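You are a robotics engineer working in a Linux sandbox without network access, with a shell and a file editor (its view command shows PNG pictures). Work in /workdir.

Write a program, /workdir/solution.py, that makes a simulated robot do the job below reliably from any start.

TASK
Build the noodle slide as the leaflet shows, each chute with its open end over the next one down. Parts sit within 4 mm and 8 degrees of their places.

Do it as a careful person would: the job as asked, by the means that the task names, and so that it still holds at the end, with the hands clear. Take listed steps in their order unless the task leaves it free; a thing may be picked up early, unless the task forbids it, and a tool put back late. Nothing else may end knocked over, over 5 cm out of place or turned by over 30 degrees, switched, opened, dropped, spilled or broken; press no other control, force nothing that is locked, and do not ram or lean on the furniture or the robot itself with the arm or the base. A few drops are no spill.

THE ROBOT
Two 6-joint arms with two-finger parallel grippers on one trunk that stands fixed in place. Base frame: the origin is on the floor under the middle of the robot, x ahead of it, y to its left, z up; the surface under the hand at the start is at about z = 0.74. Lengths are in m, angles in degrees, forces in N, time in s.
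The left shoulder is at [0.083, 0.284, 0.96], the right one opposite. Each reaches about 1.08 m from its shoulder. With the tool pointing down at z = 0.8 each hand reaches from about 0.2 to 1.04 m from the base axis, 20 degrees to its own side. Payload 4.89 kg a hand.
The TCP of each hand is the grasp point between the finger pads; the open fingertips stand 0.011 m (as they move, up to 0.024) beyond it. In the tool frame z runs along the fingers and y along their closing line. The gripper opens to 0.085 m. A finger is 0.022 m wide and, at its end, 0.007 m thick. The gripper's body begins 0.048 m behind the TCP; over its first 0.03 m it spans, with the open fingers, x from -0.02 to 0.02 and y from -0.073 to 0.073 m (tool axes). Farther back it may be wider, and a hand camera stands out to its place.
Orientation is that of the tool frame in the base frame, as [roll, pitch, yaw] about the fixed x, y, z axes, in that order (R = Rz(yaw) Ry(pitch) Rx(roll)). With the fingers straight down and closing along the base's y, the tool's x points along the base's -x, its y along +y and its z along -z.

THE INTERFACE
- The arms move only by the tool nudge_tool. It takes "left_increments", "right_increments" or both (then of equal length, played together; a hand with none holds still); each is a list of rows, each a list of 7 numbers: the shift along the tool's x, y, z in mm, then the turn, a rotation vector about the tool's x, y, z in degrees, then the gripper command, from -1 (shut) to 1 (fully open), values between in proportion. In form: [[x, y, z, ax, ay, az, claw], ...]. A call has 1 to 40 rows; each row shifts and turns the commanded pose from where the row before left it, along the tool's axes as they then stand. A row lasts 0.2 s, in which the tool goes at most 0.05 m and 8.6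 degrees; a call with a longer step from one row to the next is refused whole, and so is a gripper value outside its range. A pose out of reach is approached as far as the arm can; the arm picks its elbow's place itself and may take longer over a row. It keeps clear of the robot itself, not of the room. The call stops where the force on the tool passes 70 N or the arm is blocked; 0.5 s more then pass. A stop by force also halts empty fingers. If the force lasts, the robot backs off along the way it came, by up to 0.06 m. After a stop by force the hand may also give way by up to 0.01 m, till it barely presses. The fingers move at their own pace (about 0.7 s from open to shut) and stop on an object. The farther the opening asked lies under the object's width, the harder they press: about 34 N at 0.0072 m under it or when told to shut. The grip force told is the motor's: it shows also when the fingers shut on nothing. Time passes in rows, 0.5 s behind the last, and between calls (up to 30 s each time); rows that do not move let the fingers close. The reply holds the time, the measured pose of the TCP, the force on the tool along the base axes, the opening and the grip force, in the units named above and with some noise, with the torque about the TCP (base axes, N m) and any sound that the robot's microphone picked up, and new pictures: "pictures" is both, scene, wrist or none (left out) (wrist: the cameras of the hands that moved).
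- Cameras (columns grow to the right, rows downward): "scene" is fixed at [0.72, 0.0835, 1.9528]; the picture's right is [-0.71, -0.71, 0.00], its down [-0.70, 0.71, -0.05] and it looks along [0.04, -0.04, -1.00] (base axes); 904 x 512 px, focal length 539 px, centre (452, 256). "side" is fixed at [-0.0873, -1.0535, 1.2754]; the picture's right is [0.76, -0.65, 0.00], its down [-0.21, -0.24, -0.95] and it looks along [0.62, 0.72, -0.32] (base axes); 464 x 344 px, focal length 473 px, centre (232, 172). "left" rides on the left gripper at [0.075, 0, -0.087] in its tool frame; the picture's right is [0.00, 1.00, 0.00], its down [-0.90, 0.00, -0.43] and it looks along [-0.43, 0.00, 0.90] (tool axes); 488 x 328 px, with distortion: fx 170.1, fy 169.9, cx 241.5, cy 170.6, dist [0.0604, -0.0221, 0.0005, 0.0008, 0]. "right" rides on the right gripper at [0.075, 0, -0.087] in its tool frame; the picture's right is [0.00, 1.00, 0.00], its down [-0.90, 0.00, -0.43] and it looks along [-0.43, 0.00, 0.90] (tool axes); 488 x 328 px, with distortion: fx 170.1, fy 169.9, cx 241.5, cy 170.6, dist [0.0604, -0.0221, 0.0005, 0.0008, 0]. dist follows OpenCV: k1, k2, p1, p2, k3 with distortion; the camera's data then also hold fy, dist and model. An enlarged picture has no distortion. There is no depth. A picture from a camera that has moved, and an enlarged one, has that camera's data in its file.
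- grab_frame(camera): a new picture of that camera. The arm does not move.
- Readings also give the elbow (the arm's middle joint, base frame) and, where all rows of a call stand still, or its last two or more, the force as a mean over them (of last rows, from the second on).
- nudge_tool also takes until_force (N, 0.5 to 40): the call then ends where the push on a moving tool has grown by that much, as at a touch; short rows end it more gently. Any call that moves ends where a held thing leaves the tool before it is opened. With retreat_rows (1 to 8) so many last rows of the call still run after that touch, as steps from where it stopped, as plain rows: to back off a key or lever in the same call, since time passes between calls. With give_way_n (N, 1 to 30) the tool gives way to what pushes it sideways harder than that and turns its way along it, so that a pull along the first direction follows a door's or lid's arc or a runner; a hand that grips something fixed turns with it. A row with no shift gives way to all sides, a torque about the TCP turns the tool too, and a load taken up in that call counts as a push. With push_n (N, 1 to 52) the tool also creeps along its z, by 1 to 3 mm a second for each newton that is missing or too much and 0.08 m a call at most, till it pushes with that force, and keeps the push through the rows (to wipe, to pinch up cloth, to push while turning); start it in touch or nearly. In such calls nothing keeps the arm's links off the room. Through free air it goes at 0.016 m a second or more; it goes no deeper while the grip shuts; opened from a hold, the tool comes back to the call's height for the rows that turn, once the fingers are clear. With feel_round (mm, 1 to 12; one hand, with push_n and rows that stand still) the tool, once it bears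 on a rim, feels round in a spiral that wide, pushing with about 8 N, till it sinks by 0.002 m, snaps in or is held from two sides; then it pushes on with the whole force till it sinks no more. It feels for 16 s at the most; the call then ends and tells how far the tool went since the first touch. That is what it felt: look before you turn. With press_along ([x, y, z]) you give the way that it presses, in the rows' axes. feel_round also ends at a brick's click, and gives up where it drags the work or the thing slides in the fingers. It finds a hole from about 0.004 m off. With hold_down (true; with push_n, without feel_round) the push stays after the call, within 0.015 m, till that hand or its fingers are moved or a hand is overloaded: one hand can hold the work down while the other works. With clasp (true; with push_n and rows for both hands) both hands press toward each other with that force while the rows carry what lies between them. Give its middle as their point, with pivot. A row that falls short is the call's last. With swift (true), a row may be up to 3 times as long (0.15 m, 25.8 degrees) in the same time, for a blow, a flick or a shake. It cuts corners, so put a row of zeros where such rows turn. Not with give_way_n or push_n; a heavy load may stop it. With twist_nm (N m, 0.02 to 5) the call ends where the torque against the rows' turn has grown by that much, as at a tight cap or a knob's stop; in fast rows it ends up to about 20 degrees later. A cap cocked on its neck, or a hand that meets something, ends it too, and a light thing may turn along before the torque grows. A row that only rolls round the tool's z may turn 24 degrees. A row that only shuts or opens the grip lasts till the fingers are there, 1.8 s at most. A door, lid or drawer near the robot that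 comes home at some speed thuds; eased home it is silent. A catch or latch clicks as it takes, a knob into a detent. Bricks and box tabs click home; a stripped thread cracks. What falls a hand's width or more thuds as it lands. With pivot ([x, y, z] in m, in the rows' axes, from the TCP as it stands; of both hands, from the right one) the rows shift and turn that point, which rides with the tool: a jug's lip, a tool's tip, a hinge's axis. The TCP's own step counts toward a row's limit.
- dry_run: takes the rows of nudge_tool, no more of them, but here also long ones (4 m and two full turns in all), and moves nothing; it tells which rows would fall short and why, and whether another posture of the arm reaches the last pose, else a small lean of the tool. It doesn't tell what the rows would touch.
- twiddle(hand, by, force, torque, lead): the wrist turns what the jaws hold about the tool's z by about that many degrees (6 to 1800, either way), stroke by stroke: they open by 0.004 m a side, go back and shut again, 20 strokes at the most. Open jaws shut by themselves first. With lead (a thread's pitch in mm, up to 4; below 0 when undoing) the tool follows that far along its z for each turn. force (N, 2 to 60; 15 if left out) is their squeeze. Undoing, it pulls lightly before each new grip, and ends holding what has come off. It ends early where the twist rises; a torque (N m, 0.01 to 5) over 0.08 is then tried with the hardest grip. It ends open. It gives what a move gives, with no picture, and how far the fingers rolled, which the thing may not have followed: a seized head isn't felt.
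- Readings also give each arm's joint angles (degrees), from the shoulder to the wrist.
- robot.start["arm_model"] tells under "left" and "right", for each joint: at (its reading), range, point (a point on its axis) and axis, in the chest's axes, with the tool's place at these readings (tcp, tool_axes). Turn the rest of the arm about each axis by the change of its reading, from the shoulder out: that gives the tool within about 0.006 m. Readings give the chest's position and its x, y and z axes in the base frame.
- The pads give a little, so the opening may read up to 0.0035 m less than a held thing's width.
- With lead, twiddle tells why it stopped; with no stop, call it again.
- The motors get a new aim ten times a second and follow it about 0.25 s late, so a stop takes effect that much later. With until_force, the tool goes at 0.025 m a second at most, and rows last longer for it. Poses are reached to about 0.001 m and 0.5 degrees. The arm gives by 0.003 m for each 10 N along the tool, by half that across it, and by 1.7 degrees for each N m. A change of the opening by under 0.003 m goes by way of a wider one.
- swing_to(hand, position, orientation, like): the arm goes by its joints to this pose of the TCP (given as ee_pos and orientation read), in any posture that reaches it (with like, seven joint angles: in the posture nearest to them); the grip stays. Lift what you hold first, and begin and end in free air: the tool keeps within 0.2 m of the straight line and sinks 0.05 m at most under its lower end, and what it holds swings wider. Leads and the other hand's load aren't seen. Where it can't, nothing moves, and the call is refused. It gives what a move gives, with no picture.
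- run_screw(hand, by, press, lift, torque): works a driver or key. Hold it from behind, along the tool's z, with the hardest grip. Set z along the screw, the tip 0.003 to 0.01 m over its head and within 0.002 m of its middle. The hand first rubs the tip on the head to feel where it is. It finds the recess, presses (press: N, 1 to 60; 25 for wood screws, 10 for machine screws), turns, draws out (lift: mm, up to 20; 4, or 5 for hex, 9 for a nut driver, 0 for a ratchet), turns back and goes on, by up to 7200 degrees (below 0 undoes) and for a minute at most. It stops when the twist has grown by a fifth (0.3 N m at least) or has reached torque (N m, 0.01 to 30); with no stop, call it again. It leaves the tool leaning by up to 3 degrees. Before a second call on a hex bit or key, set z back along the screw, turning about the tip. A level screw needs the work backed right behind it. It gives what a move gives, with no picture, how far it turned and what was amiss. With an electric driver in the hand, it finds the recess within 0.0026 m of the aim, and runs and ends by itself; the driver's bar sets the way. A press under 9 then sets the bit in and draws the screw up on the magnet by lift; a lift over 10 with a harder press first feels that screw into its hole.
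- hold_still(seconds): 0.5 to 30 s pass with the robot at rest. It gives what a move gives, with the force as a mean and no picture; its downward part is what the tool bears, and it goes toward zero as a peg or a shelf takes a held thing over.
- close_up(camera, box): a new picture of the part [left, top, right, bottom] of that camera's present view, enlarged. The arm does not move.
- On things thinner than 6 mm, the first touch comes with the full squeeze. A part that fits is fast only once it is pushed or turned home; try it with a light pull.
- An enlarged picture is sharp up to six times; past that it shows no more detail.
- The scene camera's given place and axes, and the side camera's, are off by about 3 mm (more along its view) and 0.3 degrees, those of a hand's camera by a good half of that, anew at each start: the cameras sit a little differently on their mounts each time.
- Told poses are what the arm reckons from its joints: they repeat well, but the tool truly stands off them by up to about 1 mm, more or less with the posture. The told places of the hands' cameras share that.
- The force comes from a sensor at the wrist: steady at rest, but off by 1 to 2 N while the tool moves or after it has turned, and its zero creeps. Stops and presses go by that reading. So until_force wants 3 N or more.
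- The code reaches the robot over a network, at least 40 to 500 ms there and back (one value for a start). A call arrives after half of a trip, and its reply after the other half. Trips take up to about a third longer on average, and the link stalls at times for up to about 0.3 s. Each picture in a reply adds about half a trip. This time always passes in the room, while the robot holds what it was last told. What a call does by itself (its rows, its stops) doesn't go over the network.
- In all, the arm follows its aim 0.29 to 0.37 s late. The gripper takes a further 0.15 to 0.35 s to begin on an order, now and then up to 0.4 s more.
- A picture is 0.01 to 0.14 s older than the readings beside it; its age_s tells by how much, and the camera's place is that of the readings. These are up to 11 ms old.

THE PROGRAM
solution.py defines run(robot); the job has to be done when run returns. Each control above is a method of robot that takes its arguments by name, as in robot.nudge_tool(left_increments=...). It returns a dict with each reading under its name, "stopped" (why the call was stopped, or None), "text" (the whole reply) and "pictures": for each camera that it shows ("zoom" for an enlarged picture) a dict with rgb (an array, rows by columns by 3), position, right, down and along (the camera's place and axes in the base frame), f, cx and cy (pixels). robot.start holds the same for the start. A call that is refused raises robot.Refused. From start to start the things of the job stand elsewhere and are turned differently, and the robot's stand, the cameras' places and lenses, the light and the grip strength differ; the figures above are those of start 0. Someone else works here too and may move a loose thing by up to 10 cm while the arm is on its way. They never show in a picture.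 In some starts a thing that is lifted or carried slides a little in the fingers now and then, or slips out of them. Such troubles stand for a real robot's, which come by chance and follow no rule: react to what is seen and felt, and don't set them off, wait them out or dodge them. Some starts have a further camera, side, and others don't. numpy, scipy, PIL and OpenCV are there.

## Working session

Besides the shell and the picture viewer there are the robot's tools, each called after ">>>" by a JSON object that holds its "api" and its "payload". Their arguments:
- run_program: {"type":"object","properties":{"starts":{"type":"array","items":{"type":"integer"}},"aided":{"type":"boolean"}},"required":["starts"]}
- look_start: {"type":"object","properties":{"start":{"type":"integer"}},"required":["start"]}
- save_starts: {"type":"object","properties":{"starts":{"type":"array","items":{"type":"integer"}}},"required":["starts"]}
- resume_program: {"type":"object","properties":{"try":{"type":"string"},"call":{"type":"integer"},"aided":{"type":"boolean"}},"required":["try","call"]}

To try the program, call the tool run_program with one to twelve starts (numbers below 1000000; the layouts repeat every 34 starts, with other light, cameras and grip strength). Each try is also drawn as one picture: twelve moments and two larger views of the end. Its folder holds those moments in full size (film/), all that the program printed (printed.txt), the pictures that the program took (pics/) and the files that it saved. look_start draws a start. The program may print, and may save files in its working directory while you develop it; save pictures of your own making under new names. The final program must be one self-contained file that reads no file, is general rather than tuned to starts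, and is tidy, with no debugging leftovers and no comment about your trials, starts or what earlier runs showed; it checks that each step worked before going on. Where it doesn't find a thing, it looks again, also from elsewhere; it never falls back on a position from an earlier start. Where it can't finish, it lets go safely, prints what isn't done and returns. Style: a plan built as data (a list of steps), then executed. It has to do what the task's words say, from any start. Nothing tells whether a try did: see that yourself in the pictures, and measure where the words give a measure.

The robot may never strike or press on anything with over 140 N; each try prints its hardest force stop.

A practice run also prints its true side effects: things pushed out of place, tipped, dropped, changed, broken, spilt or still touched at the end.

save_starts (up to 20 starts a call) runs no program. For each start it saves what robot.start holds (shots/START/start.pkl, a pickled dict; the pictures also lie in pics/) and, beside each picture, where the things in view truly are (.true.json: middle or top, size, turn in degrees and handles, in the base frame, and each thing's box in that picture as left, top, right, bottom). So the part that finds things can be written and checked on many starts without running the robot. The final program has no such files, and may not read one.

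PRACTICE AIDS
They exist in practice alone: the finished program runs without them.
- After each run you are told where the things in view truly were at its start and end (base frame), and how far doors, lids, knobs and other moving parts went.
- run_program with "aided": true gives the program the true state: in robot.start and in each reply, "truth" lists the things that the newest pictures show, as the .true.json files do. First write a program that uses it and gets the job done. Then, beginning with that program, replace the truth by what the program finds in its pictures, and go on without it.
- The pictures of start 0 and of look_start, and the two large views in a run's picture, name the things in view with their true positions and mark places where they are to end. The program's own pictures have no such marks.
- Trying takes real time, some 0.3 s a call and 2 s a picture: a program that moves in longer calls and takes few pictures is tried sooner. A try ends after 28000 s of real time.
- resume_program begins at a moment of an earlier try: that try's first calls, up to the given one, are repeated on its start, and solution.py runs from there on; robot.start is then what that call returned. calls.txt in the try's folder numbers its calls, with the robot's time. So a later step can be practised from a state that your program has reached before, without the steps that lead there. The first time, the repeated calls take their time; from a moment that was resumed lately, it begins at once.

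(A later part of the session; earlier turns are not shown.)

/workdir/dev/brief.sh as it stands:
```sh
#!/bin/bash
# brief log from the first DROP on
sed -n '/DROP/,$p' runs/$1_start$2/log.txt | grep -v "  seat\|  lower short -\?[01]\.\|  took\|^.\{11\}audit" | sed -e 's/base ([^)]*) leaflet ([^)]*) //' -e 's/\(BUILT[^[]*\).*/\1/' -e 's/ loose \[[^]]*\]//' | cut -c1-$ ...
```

>>> {"api": "run_program", "payload": {"starts": [72,73,74,75,76,77,78,79], "aided": true}}

```text
start 72: the program ran to its end; ended at 618 s after 343 calls; force stops 0; side effects: none; picture: runs/018_start72/film.png
truly, at the start (base frame, m): noodle slide base middle [0.833, -0.052, 0.765], turned -90.0 degrees; short post middle [0.806, 0.489, 0.764], turned -10.0 degrees; chute middle [0.711, -0.457, 0.765], turned -4.0 degrees; long post middle [0.622, 0.204, 0.782], turned -111.0 degrees; chute middle [0.758, -0.328, 0.765], turned -84.0 degrees; long post middle [0.686, 0.376, 0.786], turned 93.0 degrees; short post middle [0.658, 0.463, 0.764], turned 102.0 degrees; chute middle [0.855, -0.316, 0.765], turned -90.0 degrees; long post middle [0.897, 0.164, 0.786], turned -120.0 degrees; long post middle [0.637, 0.139, 0.782], turned -100.0 degrees; chute middle [1.041, -0.359, 0.762], turned -176.0 degrees; long post middle [1.06, 0.219, 0.782], turned 26.0 degrees; long post middle [0.809, 0.182, 0.786], turned -100.0 degrees; short post middle [0.657, 0.049, 0.764], turned -27.0 degrees; spout middle [0.828, -0.552, 0.759], turned -82.0 degrees; water wheel middle [0.905, -0.44, 0.769], turned -90.0 degrees
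truly, at the end (base frame, m): noodle slide base middle [0.833, -0.052, 0.765], turned -90.0 degrees; short post middle [0.806, 0.489, 0.764], turned -10.0 degrees; chute middle [0.711, -0.457, 0.765], turned -4.0 degrees; long post middle [0.913, -0.012, 0.796], turned -180.0 degrees; chute middle [0.758, -0.328, 0.765], turned -84.0 degrees; long post middle [0.865, -0.176, 0.796], turned 90.0 degrees; short post middle [0.658, 0.463, 0.764], turned 102.0 degrees; chute middle [0.855, -0.316, 0.765], turned -90.0 degrees; long post middle [0.983, -0.005, 0.753], turned 91.0 degrees; long post middle [0.913, 0.08, 0.796], turned 0.0 degrees; chute middle [1.041, -0.359, 0.762], turned -176.0 degrees; long post middle [0.913, 0.08, 0.868], turned 1.0 degrees; long post middle [0.913, -0.117, 0.796], turned -90.0 degrees; short post middle [0.801, -0.129, 0.778], turned -1.0 degrees; spout middle [0.828, -0.552, 0.759], turned -82.0 degrees; water wheel middle [0.803, -0.04, 0.782], turned -90.0 degrees
Setback: the long post is not in the fingers
Setback: the long post is not in the fingers
Setback: no grip is free on a long post
Setback: no grip is free on a long post
Setback: no grip is free on a long post
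Setback: no grip is free on a long post
Setback: no grip is free on a long post
Setback: no grip is free on a long post
Not done: long post on the second peg, short post on the first peg, short post on the third peg, chute on the fifth peg, chute on the fourth peg, chute on the third peg, chute on the second peg, spout on the first peg
 343   590 END cpu 76 built 8

start 73: the program ran to its end; ended at 1730 s after 736 calls; force stops 0; side effects: slide short1 is still touched; picture: runs/018_start73/film.png
truly, at the start (base frame, m): noodle slide base middle [0.85, 0.05, 0.765], turned -88.0 degrees; short post middle [0.647, 0.205, 0.764], turned 35.0 degrees; chute middle [0.697, -0.216, 0.765], turned -90.0 degrees; long post middle [0.815, 0.373, 0.786], turned 13.0 degrees; chute middle [0.776, -0.216, 0.765], turned -90.0 degrees; long post middle [0.621, 0.37, 0.782], turned -101.0 degrees; short post middle [0.669, 0.047, 0.764], turned 113.0 degrees; chute middle [0.992, -0.32, 0.762], turned -91.0 degrees; long post middle [0.724, 0.396, 0.786], turned 112.0 degrees; long post middle [0.914, 0.295, 0.786], turned -146.0 degrees; chute middle [1.03, -0.221, 0.762], turned 176.0 degrees; long post middle [0.685, 0.567, 0.782], turned 154.0 degrees; long post middle [0.697, 0.317, 0.786], turned 3.0 degrees; short post middle [0.996, 0.298, 0.764], turned -173.0 degrees; spout middle [0.799, -0.363, 0.763], turned -99.0 degrees; water wheel middle [0.905, -0.34, 0.769], turned -90.0 degrees
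truly, at the end (base frame, m): noodle slide base middle [0.85, 0.05, 0.765], turned -89.0 degrees; short post middle [0.946, 0.183, 0.95], turned 91.0 degrees; chute middle [0.697, -0.216, 0.765], turned -90.0 degrees; long post middle [1.006, 0.361, 0.782], turned 89.0 degrees; chute middle [0.776, -0.216, 0.765], turned -90.0 degrees; long post middle [0.786, -0.459, 0.782], turned 165.0 degrees; short post middle [0.865, -0.42, 0.753], turned -180.0 degrees; chute middle [0.992, -0.32, 0.762], turned -91.0 degrees; long post middle [0.945, -0.44, 0.782], turned -15.0 degrees; long post middle [0.905, 0.541, 0.782], turned -89.0 degrees; chute middle [1.03, -0.221, 0.762], turned 176.0 degrees; long post middle [1.005, 0.442, 0.782], turned 148.0 degrees; long post middle [0.986, 0.521, 0.782], turned -46.0 degrees; short post middle [0.827, 0.542, 0.753], turned 29.0 degrees; spout middle [0.799, -0.363, 0.763], turned -99.0 degrees; water wheel middle [0.819, 0.061, 0.782], turned -89.0 degrees
Setback: the long post is not in the fingers
Setback: the long post cannot be put in place as it is held
Setback: the long post is not in the fingers
Setback: the short post is not in the fingers
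Setback: the long post is not in the fingers
Setback: the long post does not go onto the first peg
Setback: the short post is not in the fingers
ine 1835, in mount
    seat = self.measure_seat(arm, step)
  File "solution.py", line 2047, in g
    _S['q'] = []; t = _time.process_time(); r = f(self, *a, **k); after(self, r, _time.process_time() - t, *a); return r
                                                ~^^^^^^^^^^^^^^^
  File "solution.py", line 1799, in measure_seat
    post = self.built[under[-1]]
           ~~~~~~~~~~^^^^^^^^^^^
KeyError: Step(number=4, kind=<<run_path>.Kind object at 0x7f247827c2d0>, site='first peg', facing=0)

 736  1729 END cpu 139 built 2

start 74: the program ran to its end; ended at 1023 s after 420 calls; force stops 0; side effects: none; picture: runs/018_start74/film.png
truly, at the start (base frame, m): noodle slide base middle [0.876, -0.053, 0.765], turned -91.0 degrees; short post middle [0.692, 0.298, 0.768], turned -55.0 degrees; chute middle [0.697, -0.316, 0.765], turned -90.0 degrees; long post middle [0.619, 0.216, 0.782], turned -79.0 degrees; chute middle [0.776, -0.316, 0.765], turned -90.0 degrees; long post middle [0.776, 0.377, 0.786], turned -123.0 degrees; short post middle [0.898, 0.329, 0.768], turned 177.0 degrees; chute middle [0.855, -0.316, 0.765], turned -90.0 degrees; long post middle [0.644, 0.0, 0.782], turned -76.0 degrees; long post middle [0.626, 0.312, 0.782], turned -136.0 degrees; chute middle [0.934, -0.316, 0.765], turned -90.0 degrees; long post middle [0.759, 0.467, 0.782], turned 65.0 degrees; long post middle [0.696, 0.465, 0.782], turned 92.0 degrees; short post middle [0.945, 0.327, 0.768], turned 135.0 degrees; spout middle [0.843, -0.565, 0.759], turned 25.0 degrees; water wheel middle [0.905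, -0.44, 0.769], turned -90.0 degrees
truly, at the end (base frame, m): noodle slide base middle [0.876, -0.053, 0.765], turned -91.0 degrees; short post middle [0.842, -0.129, 0.778], turned -91.0 degrees; chute middle [0.697, -0.316, 0.765], turned -90.0 degrees; long post middle [0.959, 0.048, 0.767], turned 67.0 degrees; chute middle [0.776, -0.316, 0.765], turned -90.0 degrees; long post middle [0.957, -0.015, 0.796], turned 179.0 degrees; short post middle [0.921, 0.231, 0.768], turned -168.0 degrees; chute middle [0.855, -0.316, 0.765], turned -90.0 degrees; long post middle [0.959, 0.078, 0.796], turned -1.0 degrees; long post middle [0.954, -0.12, 0.796], turned 178.0 degrees; chute middle [0.934, -0.316, 0.765], turned -90.0 degrees; long post middle [0.96, 0.078, 0.868], turned 89.0 degrees; long post middle [0.905, -0.178, 0.796], turned -1.0 degrees; short post middle [0.945, 0.327, 0.768], turned 135.0 degrees; spout middle [0.843, -0.565, 0.759], turned 25.0 degrees; water wheel middle [0.844, -0.041, 0.782], turned -92.0 degrees
Setback: the long post is not in the fingers
Setback: the long post is not in the fingers
Setback: the short post is not in the fingers
Setback: no grip is free on a long post
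Setback: no grip is free on a long post
Setback: no grip is free on a long post
Setback: no grip is free on a long post
Setback: no grip is free on a long post
Setback: no grip is free on a long post
Setback: no grip is free on a long post
Not done: long post on the second peg, short post on the first peg, short post on the third peg, chute on the fifth peg, chute on the fourth peg, chute on the third peg, chute on the second peg, spout on the first peg
 420  1023 END cpu 92 built 8

start 75: the program ran to its end; ended at 2650 s after 924 calls; force stops 0; side effects: slide long3 on the floor; picture: runs/018_start75/film.png
truly, at the start (base frame, m): noodle slide base middle [0.83, 0.002, 0.765], turned -88.0 degrees; short post middle [0.994, 0.505, 0.764], turned -44.0 degrees; chute middle [0.697, -0.266, 0.765], turned -90.0 degrees; long post middle [0.784, 0.336, 0.786], turned -85.0 degrees; chute middle [0.776, -0.266, 0.765], turned -90.0 degrees; long post middle [0.65, 0.143, 0.782], turned -35.0 degrees; short post middle [0.664, -0.036, 0.764], turned -127.0 degrees; chute middle [0.855, -0.266, 0.765], turned -90.0 degrees; long post middle [0.624, 0.203, 0.782], turned -92.0 degrees; long post middle [0.886, 0.233, 0.786], turned -56.0 degrees; chute middle [0.934, -0.266, 0.765], turned -90.0 degrees; long post middle [0.873, 0.424, 0.786], turned -64.0 degrees; long post middle [0.978, 0.121, 0.782], turned -99.0 degrees; short post middle [0.611, 0.357, 0.764], turned -49.0 degrees; spout middle [0.723, -0.473, 0.759], turned 5.0 degrees; water wheel middle [0.905, -0.39, 0.769], turned -90.0 degrees
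truly, at the end (base frame, m): noodle slide base middle [0.83, 0.002, 0.765], turned -88.0 degrees; short post middle [0.994, 0.505, 0.764], turned -44.0 degrees; chute middle [0.697, -0.266, 0.765], turned -90.0 degrees; long post middle [0.912, -0.06, 0.796], turned 3.0 degrees; chute middle [0.776, -0.266, 0.765], turned -90.0 degrees; long post middle [0.905, 0.136, 0.796], turned 2.0 degrees; short post middle [0.801, -0.076, 0.778], turned 92.0 degrees; chute middle [0.855, -0.266, 0.765], turned -90.0 degrees; long post middle [0.554, 0.555, 0.013], turned 83.0 degrees; long post middle [0.909, 0.045, 0.796], turned -88.0 degrees; chute middle [0.934, -0.266, 0.765], turned -90.0 degrees; long post middle [0.867, -0.122, 0.796], turned -179.0 degrees; long post middle [0.905, 0.137, 0.868], turned -89.0 degrees; short post middle [0.611, 0.357, 0.764], turned -49.0 degrees; spout middle [0.723, -0.473, 0.759], turned 5.0 degrees; water wheel middle [0.796, 0.012, 0.782], turned -89.0 degrees
Setback: the long post is not in the fingers
Setback: the short post is not in the fingers
Setback: the long post is not in the fingers
Setback: no long post is to be seen
Setback: no long post is to be seen
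Setback: no long post is to be seen
Setback: no long post is to be seen
Setback: no long post is to be seen
Setback: no long post is to be seen
Setback: no long post is to be seen
Not done: long post on the second peg, short post on the first peg, short post on the third peg, chute on the fifth peg, chute on the fourth peg, chute on the third peg, chute on the second peg, spout on the first peg
 924  2650 END cpu 131 built 8

start 76: the program ran to its end; ended at 1602 s after 652 calls; force stops 0; side effects: slide chute1 is still touched; picture: runs/018_start76/film.png
truly, at the start (base frame, m): noodle slide base middle [0.85, -0.097, 0.765], turned -89.0 degrees; short post middle [0.796, 0.135, 0.768], turned -58.0 degrees; chute middle [0.635, -0.308, 0.761], turned -89.0 degrees; long post middle [0.719, 0.248, 0.786], turned 86.0 degrees; chute middle [0.789, -0.419, 0.765], turned -94.0 degrees; long post middle [0.784, 0.236, 0.786], turned 107.0 degrees; short post middle [0.68, -0.09, 0.764], turned 169.0 degrees; chute middle [0.855, -0.366, 0.765], turned -90.0 degrees; long post middle [0.706, -0.031, 0.782], turned -52.0 degrees; long post middle [0.926, 0.252, 0.786], turned 95.0 degrees; chute middle [1.092, -0.381, 0.761], turned -90.0 degrees; long post middle [0.647, 0.074, 0.782], turned -20.0 degrees; long post middle [0.758, 0.4, 0.782], turned 61.0 degrees; short post middle [0.637, 0.226, 0.764], turned 169.0 degrees; spout middle [0.671, -0.519, 0.763], turned -168.0 degrees; water wheel middle [0.905, -0.49, 0.769], turned -90.0 degrees
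truly, at the end (base frame, m): noodle slide base middle [0.85, -0.097, 0.765], turned -89.0 degrees; short post middle [0.86, 0.39, 0.764], turned 91.0 degrees; chute middle [0.864, -0.158, 0.913], turned -89.0 degrees; long post middle [0.841, 0.47, 0.782], turned 179.0 degrees; chute middle [0.661, 0.47, 0.757], turned -90.0 degrees; long post middle [0.72, 0.43, 0.782], turned 91.0 degrees; short post middle [0.661, 0.37, 0.764], turned -180.0 degrees; chute middle [0.98, 0.39, 0.761], turned -150.0 degrees; long post middle [0.929, 0.036, 0.796], turned 2.0 degrees; long post middle [0.78, 0.389, 0.782], turned -177.0 degrees; chute middle [1.002, -0.592, 0.761], turned -45.0 degrees; long post middle [0.929, -0.057, 0.796], turned 0.0 degrees; long post middle [0.92, 0.45, 0.782], turned 91.0 degrees; short post middle [0.88, -0.572, 0.764], turned 0.0 degrees; spout middle [0.671, -0.519, 0.763], turned -168.0 degrees; water wheel middle [0.818, -0.086, 0.782], turned -90.0 degrees
Setback: the chute is not in the fingers
Setback: the chute is not in the fingers
ine 1835, in mount
    seat = self.measure_seat(arm, step)
  File "solution.py", line 2047, in g
    _S['q'] = []; t = _time.process_time(); r = f(self, *a, **k); after(self, r, _time.process_time() - t, *a); return r
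                                                ~^^^^^^^^^^^^^^^
  File "solution.py", line 1799, in measure_seat
    post = self.built[under[-1]]
           ~~~~~~~~~~^^^^^^^^^^^
KeyError: Step(number=4, kind=<<run_path>.Kind object at 0x7fb73cbf83e0>, site='third peg', facing=0)

 652  1600 END cpu 108 built 4

start 77: the program ran to its end; ended at 761 s after 380 calls; force stops 0; side effects: none; picture: runs/018_start77/film.png
truly, at the start (base frame, m): noodle slide base middle [0.852, -0.099, 0.765], turned -92.0 degrees; short post middle [0.876, 0.112, 0.768], turned -144.0 degrees; chute middle [0.697, -0.366, 0.765], turned -90.0 degrees; long post middle [1.028, 0.199, 0.782], turned 58.0 degrees; chute middle [0.776, -0.366, 0.765], turned -90.0 degrees; long post middle [0.626, 0.276, 0.782], turned -103.0 degrees; short post middle [0.696, -0.054, 0.764], turned -97.0 degrees; chute middle [0.855, -0.366, 0.765], turned -90.0 degrees; long post middle [0.687, 0.037, 0.782], turned -80.0 degrees; long post middle [0.852, 0.322, 0.786], turned -157.0 degrees; chute middle [1.083, -0.361, 0.761], turned 15.0 degrees; long post middle [0.947, 0.123, 0.786], turned -120.0 degrees; long post middle [0.628, -0.024, 0.782], turned -123.0 degrees; short post middle [0.797, 0.196, 0.768], turned -163.0 degrees; spout middle [0.759, -0.608, 0.759], turned 38.0 degrees; water wheel middle [0.905, -0.49, 0.769], turned -90.0 degrees
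truly, at the end (base frame, m): noodle slide base middle [0.852, -0.099, 0.765], turned -92.0 degrees; short post middle [0.876, 0.112, 0.768], turned -144.0 degrees; chute middle [0.697, -0.366, 0.765], turned -90.0 degrees; long post middle [0.989, -0.006, 0.753], turned -175.0 degrees; chute middle [0.776, -0.366, 0.765], turned -90.0 degrees; long post middle [0.937, 0.03, 0.796], turned -93.0 degrees; short post middle [0.817, -0.175, 0.778], turned -93.0 degrees; chute middle [0.855, -0.366, 0.765], turned -90.0 degrees; long post middle [0.934, -0.062, 0.796], turned -92.0 degrees; long post middle [1.029, 0.028, 0.753], turned -179.0 degrees; chute middle [1.083, -0.361, 0.761], turned 15.0 degrees; long post middle [0.879, -0.225, 0.796], turned -92.0 degrees; long post middle [0.998, -0.094, 0.759], turned 115.0 degrees; short post middle [0.797, 0.196, 0.768], turned -163.0 degrees; spout middle [0.759, -0.608, 0.759], turned 38.0 degrees; water wheel middle [0.821, -0.086, 0.782], turned -92.0 degrees
Setback: the cup is not in the fingers
Setback: the long post is not in the fingers
Setback: the long post is not in the fingers
Setback: the long post is not in the fingers
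Setback: no grip is free on a long post
Setback: no grip is free on a long post
Setback: no grip is free on a long post
Setback: no grip is free on a long post
Setback: no grip is free on a long post
Setback: no grip is free on a long post
Not done: long post on the third peg, long post on the first peg, long post on the second peg, short post on the first peg, short post on the third peg, chute on the fifth peg, chute on the fourth peg, chute on the third peg, chute on the second peg, spout on the first peg
 380   726 END cpu 103 built 6

start 78: the program ran to its end; ended at 4734 s after 2083 calls; force stops 0; side effects: none; picture: runs/018_start78/film.png
truly, at the start (base frame, m): noodle slide base middle [0.834, -0.151, 0.765], turned -90.0 degrees; short post middle [0.725, 0.266, 0.768], turned 87.0 degrees; chute middle [0.628, -0.335, 0.761], turned -93.0 degrees; long post middle [0.622, 0.21, 0.782], turned 100.0 degrees; chute middle [0.773, -0.495, 0.765], turned 76.0 degrees; long post middle [0.787, 0.066, 0.786], turned 100.0 degrees; short post middle [0.646, -0.202, 0.764], turned -125.0 degrees; chute middle [0.848, -0.502, 0.765], turned 90.0 degrees; long post middle [0.762, 0.343, 0.782], turned 38.0 degrees; long post middle [0.893, 0.074, 0.786], turned 51.0 degrees; chute middle [1.023, -0.429, 0.761], turned 5.0 degrees; long post middle [0.867, 0.232, 0.786], turned 144.0 degrees; long post middle [0.67, -0.149, 0.782], turned -47.0 degrees; short post middle [0.709, 0.196, 0.768], turned -127.0 degrees; spout middle [0.659, -0.545, 0.763], turned -165.0 degrees; water wheel middle [0.905, -0.54, 0.769], turned -90.0 degrees
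truly, at the end (base frame, m): noodle slide base middle [0.834, -0.151, 0.765], turned -90.0 degrees; short post middle [0.802, -0.228, 0.778], turned 90.0 degrees; chute middle [0.871, -0.276, 0.847], turned 180.0 degrees; long post middle [0.914, -0.02, 0.868], turned 0.0 degrees; chute middle [0.803, -0.233, 0.811], turned 90.0 degrees; long post middle [0.914, -0.112, 0.868], turned -1.0 degrees; short post middle [0.914, -0.216, 0.85], turned -90.0 degrees; chute middle [0.913, -0.212, 0.883], turned -90.0 degrees; long post middle [0.914, -0.216, 0.796], turned -89.0 degrees; long post middle [0.866, -0.276, 0.796], turned 0.0 degrees; chute middle [0.914, -0.107, 0.919], turned -90.0 degrees; long post middle [0.914, -0.111, 0.796], turned 90.0 degrees; long post middle [0.914, -0.019, 0.796], turned 0.0 degrees; short post middle [0.914, -0.02, 0.922], turned -90.0 degrees; spout middle [0.93, -0.165, 0.766], turned -60.0 degrees; water wheel middle [0.802, -0.14, 0.782], turned -90.0 degrees
Setback: the spout is not in the fingers
Setback: no grip is free on a spout
Setback: no grip is free on a spout
Setback: no grip is free on a spout
Setback: no grip is free on a spout
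Setback: no grip is free on a spout
Setback: no grip is free on a spout
Not done: spout on the first peg
2083  4734 END cpu 301 built 15

start 79: the program ran to its end; ended at 1378 s after 713 calls; force stops 0; side effects: none; picture: runs/018_start79/film.png
truly, at the start (base frame, m): noodle slide base middle [0.847, 0.007, 0.765], turned -87.0 degrees; short post middle [0.865, 0.324, 0.768], turned -102.0 degrees; chute middle [0.674, 0.017, 0.761], turned 103.0 degrees; long post middle [0.716, 0.506, 0.782], turned -147.0 degrees; chute middle [0.776, -0.266, 0.765], turned -90.0 degrees; long post middle [0.92, 0.218, 0.786], turned -177.0 degrees; short post middle [0.672, 0.133, 0.764], turned 39.0 degrees; chute middle [0.838, -0.413, 0.765], turned 89.0 degrees; long post middle [0.612, 0.385, 0.782], turned -158.0 degrees; long post middle [0.699, 0.221, 0.786], turned 16.0 degrees; chute middle [0.934, -0.266, 0.765], turned -90.0 degrees; long post middle [1.073, 0.298, 0.782], turned -55.0 degrees; long post middle [0.77, 0.271, 0.786], turned -137.0 degrees; short post middle [0.9, 0.394, 0.768], turned -45.0 degrees; spout middle [0.653, -0.188, 0.759], turned -58.0 degrees; water wheel middle [0.905, -0.39, 0.769], turned -90.0 degrees
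truly, at the end (base frame, m): noodle slide base middle [0.857, 0.008, 0.765], turned -84.0 degrees; short post middle [0.922, 0.147, 0.922], turned -83.0 degrees; chute middle [0.835, -0.077, 0.811], turned 96.0 degrees; long post middle [0.902, -0.113, 0.796], turned 96.0 degrees; chute middle [0.931, 0.061, 0.919], turned -83.0 degrees; long post middle [0.932, 0.056, 0.796], turned -173.0 degrees; short post middle [0.834, -0.072, 0.778], turned 6.0 degrees; chute middle [0.943, -0.044, 0.883], turned -84.0 degrees; long post middle [0.922, 0.147, 0.868], turned -174.0 degrees; long post middle [0.922, 0.148, 0.796], turned 96.0 degrees; chute middle [0.907, -0.113, 0.847], turned -174.0 degrees; long post middle [0.932, 0.056, 0.868], turned -82.0 degrees; long post middle [0.944, -0.048, 0.796], turned -174.0 degrees; short post middle [0.944, -0.049, 0.85], turned -84.0 degrees; spout middle [0.924, 0.131, 0.953], turned -83.0 degrees; water wheel middle [0.825, 0.017, 0.782], turned -84.0 degrees
Setback: the spout is not in the fingers
 713  1378 END cpu 97 built 16
```

```bash
cd /workdir && f() { dev/brief.sh 018 $1 ${3:-170} | grep -v "choose\|hold\|inspect [13] \|set down\|lower short" | sed -e 's/survey \([0-9]*s\) missing/sv/' | head -${2:-14}; echo; }; for s in 72 74 77; do echo == $s; f $s 13; done; echo == 79; dev/brief.sh 018 79 200 | head -50; grep "seat" runs/018_start79/log.txt | awk '{print $1,$6,$7,$8,$9}' | tr '\n' ';'
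```

```text
== 72
 222   403 DROP long post (928.8 78.7 865.4 y-0.0 t0.3)
 223   405 SETBACK the long post is not in the fingers [] (897.2 162.3 743.4 y-30.6 t0.2)
 243   447   examine long post True 1 0.8 (909.6 102.2 754.1 y170.3 t74.7) ERR [-0.4 -1.3  0.2] y-32.7 t74.7/74
 243   447 sv [] built 7 odd [('chute', '(1029.2 -362.6 745.2 y-175.9 t16.0)', 'ERR [-2.3 -1.6  1.5] y0.1 t16.0/16'), ('chute', '(749.0 -334.8 744.7 y-83.8
 266   485 BUILT 4 long post first peg 
 281   533    text: ['heard: thud']
 281   533 DROP long post (926.9 -12.8 856.1 y89.7 t0.5)
 282   535 SETBACK the long post is not in the fingers [] (909.5 171.8 773.6 y10.1 t106.1)
 302   579   examine long post True 1 0.78 (941.0 -7.4 752.2 y91.2 t89.8) ERR [ 0.  -1.4 -0.6] y0.2 t89.8/90
 302   579 sv [] built 8 odd [('chute', '(1029.2 -362.6 745.2 y-175.9 t16.0)', 'ERR [-2.3 -1.6  1.5] y0.1 t16.0/16'), ('chute', '(749.0 -334.8 744.7 y-83.8
 302   579 take down False 8
 302   579 SETBACK no grip is free on a long post [] (941.0 -7.4 752.2 y91.2 t89.8)
 311   590 sv [] built 8 odd [('chute', '(1029.2 -362.6 745.2 y-175.9 t16.0)', 'ERR [-2.3 -1.6  1.5] y0.1 t16.0/16'), ('chute', '(749.0 -334.8 744.7 y-83.8

== 74
 126   265 DROP long post (941.0 26.1 837.1 y0.5 t0.2)
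 127   267 SETBACK the long post is not in the fingers [] (618.9 215.4 739.7 y12.5 t0.2)
 147   326   examine long post True 1 0.83 (921.2 65.3 767.2 y65.2 t90.3) ERR [ 0.3 -0.3 -0. ] y-1.8 t90.3/90
 147   326 sv [] built 3 odd [('long post', '(921.2 65.3 767.2 y65.2 t90.3)', 'ERR [ 0.3 -0.3 -0. ] y-1.8 t90.3/90')]
 147   326 take down False 3
 170   378 BUILT 3 long post second peg 
 195   440 BUILT 3 long post third peg 
 207   473    text: ['heard: thud']
 207   473 DROP long post (890.1 303.1 872.5 y-1.3 t4.6)
 208   475 SETBACK the long post is not in the fingers [] (697.4 464.9 739.7 y0.3 t0.0)
 223   508   examine long post True 1 0.82 (921.0 65.2 767.3 y65.2 t90.5) ERR [ 0.2 -0.4 -0. ] y-1.8 t90.5/90
 228   530 sv [] built 5 odd [('long post', '(921.0 65.2 767.3 y65.2 t90.5)', 'ERR [ 0.2 -0.4 -0. ] y-1.8 t90.5/90')]
 228   530 take down False 5

== 77
  81   148 DROP cup (806.3 -34.3 830.7 y-17.0 t0.3)
  82   149 SETBACK the cup is not in the fingers [] (918.6 219.5 743.6 y0.8 t0.1)
  96   176 sv [] built 2 odd []
 120   231 BUILT 3 long post first peg 
 132   265 DROP long post (949.2 -61.4 783.7 y-2.2 t0.3)
 133   266 SETBACK the long post is not in the fingers [] (628.2 -24.4 740.5 y-32.9 t0.0)
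 153   312   examine long post True 1 0.75 (959.4 -108.6 766.9 y112.7 t101.4) ERR [-0.2 -0.7 -0.4] y0.7 t101.4/102
 153   312 sv [] built 3 odd [('long post', '(959.4 -108.6 766.9 y112.7 t101.4)', 'ERR [-0.2 -0.7 -0.4] y0.7 t101.4/102')]
 176   357 BUILT 3 long post second peg 
 199   398 BUILT 3 long post third peg 
 211   428    text: ['heard: thud']
 211   428 DROP long post (957.2 43.8 872.3 y9.3 t0.4)
 212   430 SETBACK the long post is not in the fingers [] (853.0 321.9 743.9 y20.8 t0.1)

== 79
 433   770 DROP spout (816.6 -41.7 978.6 y-71.1 t1.5)
 434   771 SETBACK the spout is not in the fingers [] (643.8 -175.0 739.0 y-57.8 t0.1)
 453   823   examine spout True 1 0.82 (779.9 -73.6 768.9 y-77.2 t90.1) ERR [ 1.  -0.9 -0.2] y-0.2 t90.1/90
 453   823 survey 3s missing [] built 15 odd [('spout', '(779.9 -73.6 768.9 y-77.2 t90.1)', 'ERR [ 1.  -0.9 -0.2] y-0.2 t90.1/90')]
 453   823   choose 0.0s None
 453   823   choose 2.3s ('left', 'chute', '(933.1 54.9 898.0 y-83.8 t0.0)', 'w40 c1.3 slant 21', '(1006.1 460.8 740.0 y-75.0 t0.0)')
 456   838   inspect 1 [0.74, 0.38] (931.4 56.1 897.9 y-82.5 t0.0) ERR [-0.1 -0.6 -0.8] y-0.5 t0.0/0
 456   838   choose 1.2s ('left', 'chute', '(931.4 56.1 897.9 y-82.5 t0.0)', 'w40 c1.3 slant 21', '(1006.1 460.8 740.0 y-75.0 t0.0)')
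 466   861   hold [0.69, 0.68] False w40.5 [0.4 0.2 0.2 | -0.1 0.1 0.2] ERR [ 0.3 -0.   0.1] y0.0 t0.1/0
 473   873   set down (1006.1 460.8 740.0 y-75.0 t0.0)
 473   873 take down True 14
 473   873   choose 0.0s None
 473   873   choose 2.0s ('right', 'chute', '(944.4 -49.5 862.0 y-83.8 t0.0)', 'w40 c1.3 slant 21', '(668.1 -58.1 740.0 y-45.0 t0.0)')
 476   888   inspect 1 [0.71, 0.4] (944.6 -50.6 862.3 y-83.8 t0.0) ERR [ 1.1 -2.3 -0.4] y0.2 t0.0/0
 476   888   choose 1.5s ('right', 'chute', '(944.6 -50.6 862.3 y-83.8 t0.0)', 'w40 c1.3 slant 21', '(668.1 -58.1 740.0 y-45.0 t0.0)')
 486   909   hold [0.72, 0.63] False w40.5 [0.2 -0.5 0.3 | -0.3 -0.1 -0.2] ERR [ 1.4 -1.4 -0.3] y0.2 t0.1/0
 493   921   set down (668.1 -58.1 740.0 y-45.0 t0.0)
 493   921 take down True 13
 493   921   choose 0.0s None
 493   921   choose 4.5s ('right', 'chute', '(668.1 -58.1 740.0 y-45.0 t0.0)', 'w40 c0.0 slant 0', '(940.8 -473.9 740.0 y165.0 t0.0)')
 495   928   inspect 1 [0.82, 0.82] (668.4 -59.4 740.7 y-44.7 t0.0) ERR [ 0.3 -1.4  0. ] y0.3 t0.0/0
 495   928   choose 2.7s ('right', 'chute', '(668.4 -59.4 740.7 y-44.7 t0.0)', 'w40 c0.0 slant 0', '(940.8 -473.9 740.0 y165.0 t0.0)')
 505   952   hold [0.86, 0.86] False w40.0 [0.7 -0.3 0.3 | 0.4 0.2 0.3] ERR [ 0.6 -0.6 -0.3] y0.0 t0.5/0
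 512   964   set down (940.8 -473.9 740.0 y165.0 t0.0)
 512   964   choose 0.0s None
 512   964   choose 2.2s ('right', 'chute', '(903.2 -114.3 826.0 y-173.8 t0.0)', 'w40 c0.0 slant 15', '(668.1 -118.1 740.0 y-45.0 t0.0)')
 514   971   inspect 1 [0.87, 0.39] (903.1 -114.7 826.1 y-174.0 t0.0) ERR [ 0.4 -1.2 -0.6] y-0.0 t0.0/0
 514   971   choose 1.2s ('right', 'chute', '(903.1 -114.7 826.1 y-174.0 t0.0)', 'w40 c0.0 slant 15', '(668.1 -118.1 740.0 y-45.0 t0.0)')
 524   994   hold [0.75, 0.74] False w39.5 [0.0 -0.4 -0.1 | 0.1 0.4 -0.1] ERR [ 0.7 -1.3 -0.2] y-0.2 t0.3/1
 531  1006   set down (668.1 -118.1 740.0 y-45.0 t0.0)
 531  1006 take down True 12
 531  1006   choose 0.0s None
 531  1006   choose 4.7s ('left', 'chute', '(834.4 -73.5 790.0 y96.2 t0.0)', 'w40 c0.0 slant 15', '(825.0 520.7 740.0 y-90.0 t0.0)')
 534  1024   inspect 1 [0.78, 0.26] (833.3 -72.3 790.2 y95.4 t0.1) ERR [-0.3  0.3 -0.4] y0.4 t0.1/0
 534  1024   choose 2.1s ('left', 'chute', '(833.3 -72.3 790.2 y95.4 t0.1)', 'w40 c0.0 slant 15', '(825.0 520.7 740.0 y-90.0 t0.0)')
 545  1052   hold [0.7, 0.69] False w40.0 [0.2 0.2 -0.3 | 0.2 0.4 -0.2] ERR [ 0.5 -0.9 -0.3] y0.0 t0.2/1
 552  1064   set down (825.0 520.7 740.0 y-90.0 t0.0)
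 552  1064 take down True 11
 552  1064   choose 0.4s ('right', 'spout', '(779.9 -73.6 768.9 y-77.2 t90.1)', 'w30 c5.0 slant 11', '(782.9 -450.2 755.0 y-135.0 t90.0)')
 559  1087   inspect 3 [0.83, 0.83, 0.81, 0.81, 0.81] (779.5 -74.0 769.5 y-76.8 t89.5) ERR [ 0.6 -1.2  0.4] y0.2 t89.5/90
 559  1087   choose 0.2s ('right', 'spout', '(779.5 -74.0 769.5 y-76.8 t89.5)', 'w30 c5.0 slant 11', '(782.9 -450.2 755.0 y-135.0 t90.0)')
 569  1110   hold [0.85, 0.85] False w29.5 [-0.6 -0.2 0.3 | 0.1 0.2 0.3] ERR [-0.3 -0.7 -0.9] y-0.3 t90.3/90
 576  1121   set down (782.9 -450.2 755.0 y-135.0 t90.0)
 576  1121   choose 0.0s ('right', 'spout', '(782.9 -450.2 755.0 y-135.0 t90.0)', 'w30 c5.0 slant 30', False)
 582  1134   inspect 3 [0.74, 0.73, 0.73, 0.73, 0.73] (783.6 -450.5 754.4 y-135.1 t89.7) ERR [ 0.7 -1.3 -0.2] y-0.1 t89.7/90
 582  1134   choose 0.0s ('right', 'spout', '(783.6 -450.5 754.4 y-135.1 t89.7)', 'w30 c5.0 slant 30', False)
 595  1162   hold [0.55, 0.53] False w29.5 [-0.3 -0.2 -0.5 | 0.2 -0.4 0.1] ERR [ 0.2 -0.6  0. ] y-0.0 t0.6/0
 604  1176 BUILT 9 spout first peg 
 611  1185 survey 2s missing [] built 12 odd []
 611  1185   choose 0.1s ('right', 'chute', '(668.1 -118.1 740.0 y-45.0 t0.0)', 'w40 c0.0 slant 0', False)
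57 base (847.2 5.1 740.1;80 base (845.9 6.1 740.2;103 base (846.1 6.3 739.3;126 base (845.8 6.3 740.1;149 base (845.5 6.2 740.0;172 base (845.8 6.7 740.0;197 base (847.2 5.6 740.1;205 base (856.7 7.3 740.5;215 base (857.3 6.5 740.0;244 0.8] base (856.3 7.8;271 0.77] base (856.0 8.1;294 0.71] base (856.0 7.6;317 0.71] base (855.7 7.7;341 0.71] base (857.7 6.8;364 0.86] base (857.3 6.7;387 0.8] base (857.7 5.8;411 0.77] base (857.9 6.1;594 0.75] base (856.4 6.5;624 0.84] base (857.3 6.0;647 0.86] base (857.5 6.4;672 0.62] base (856.1 8.1;696 0.75] base (855.8 8.3;
```

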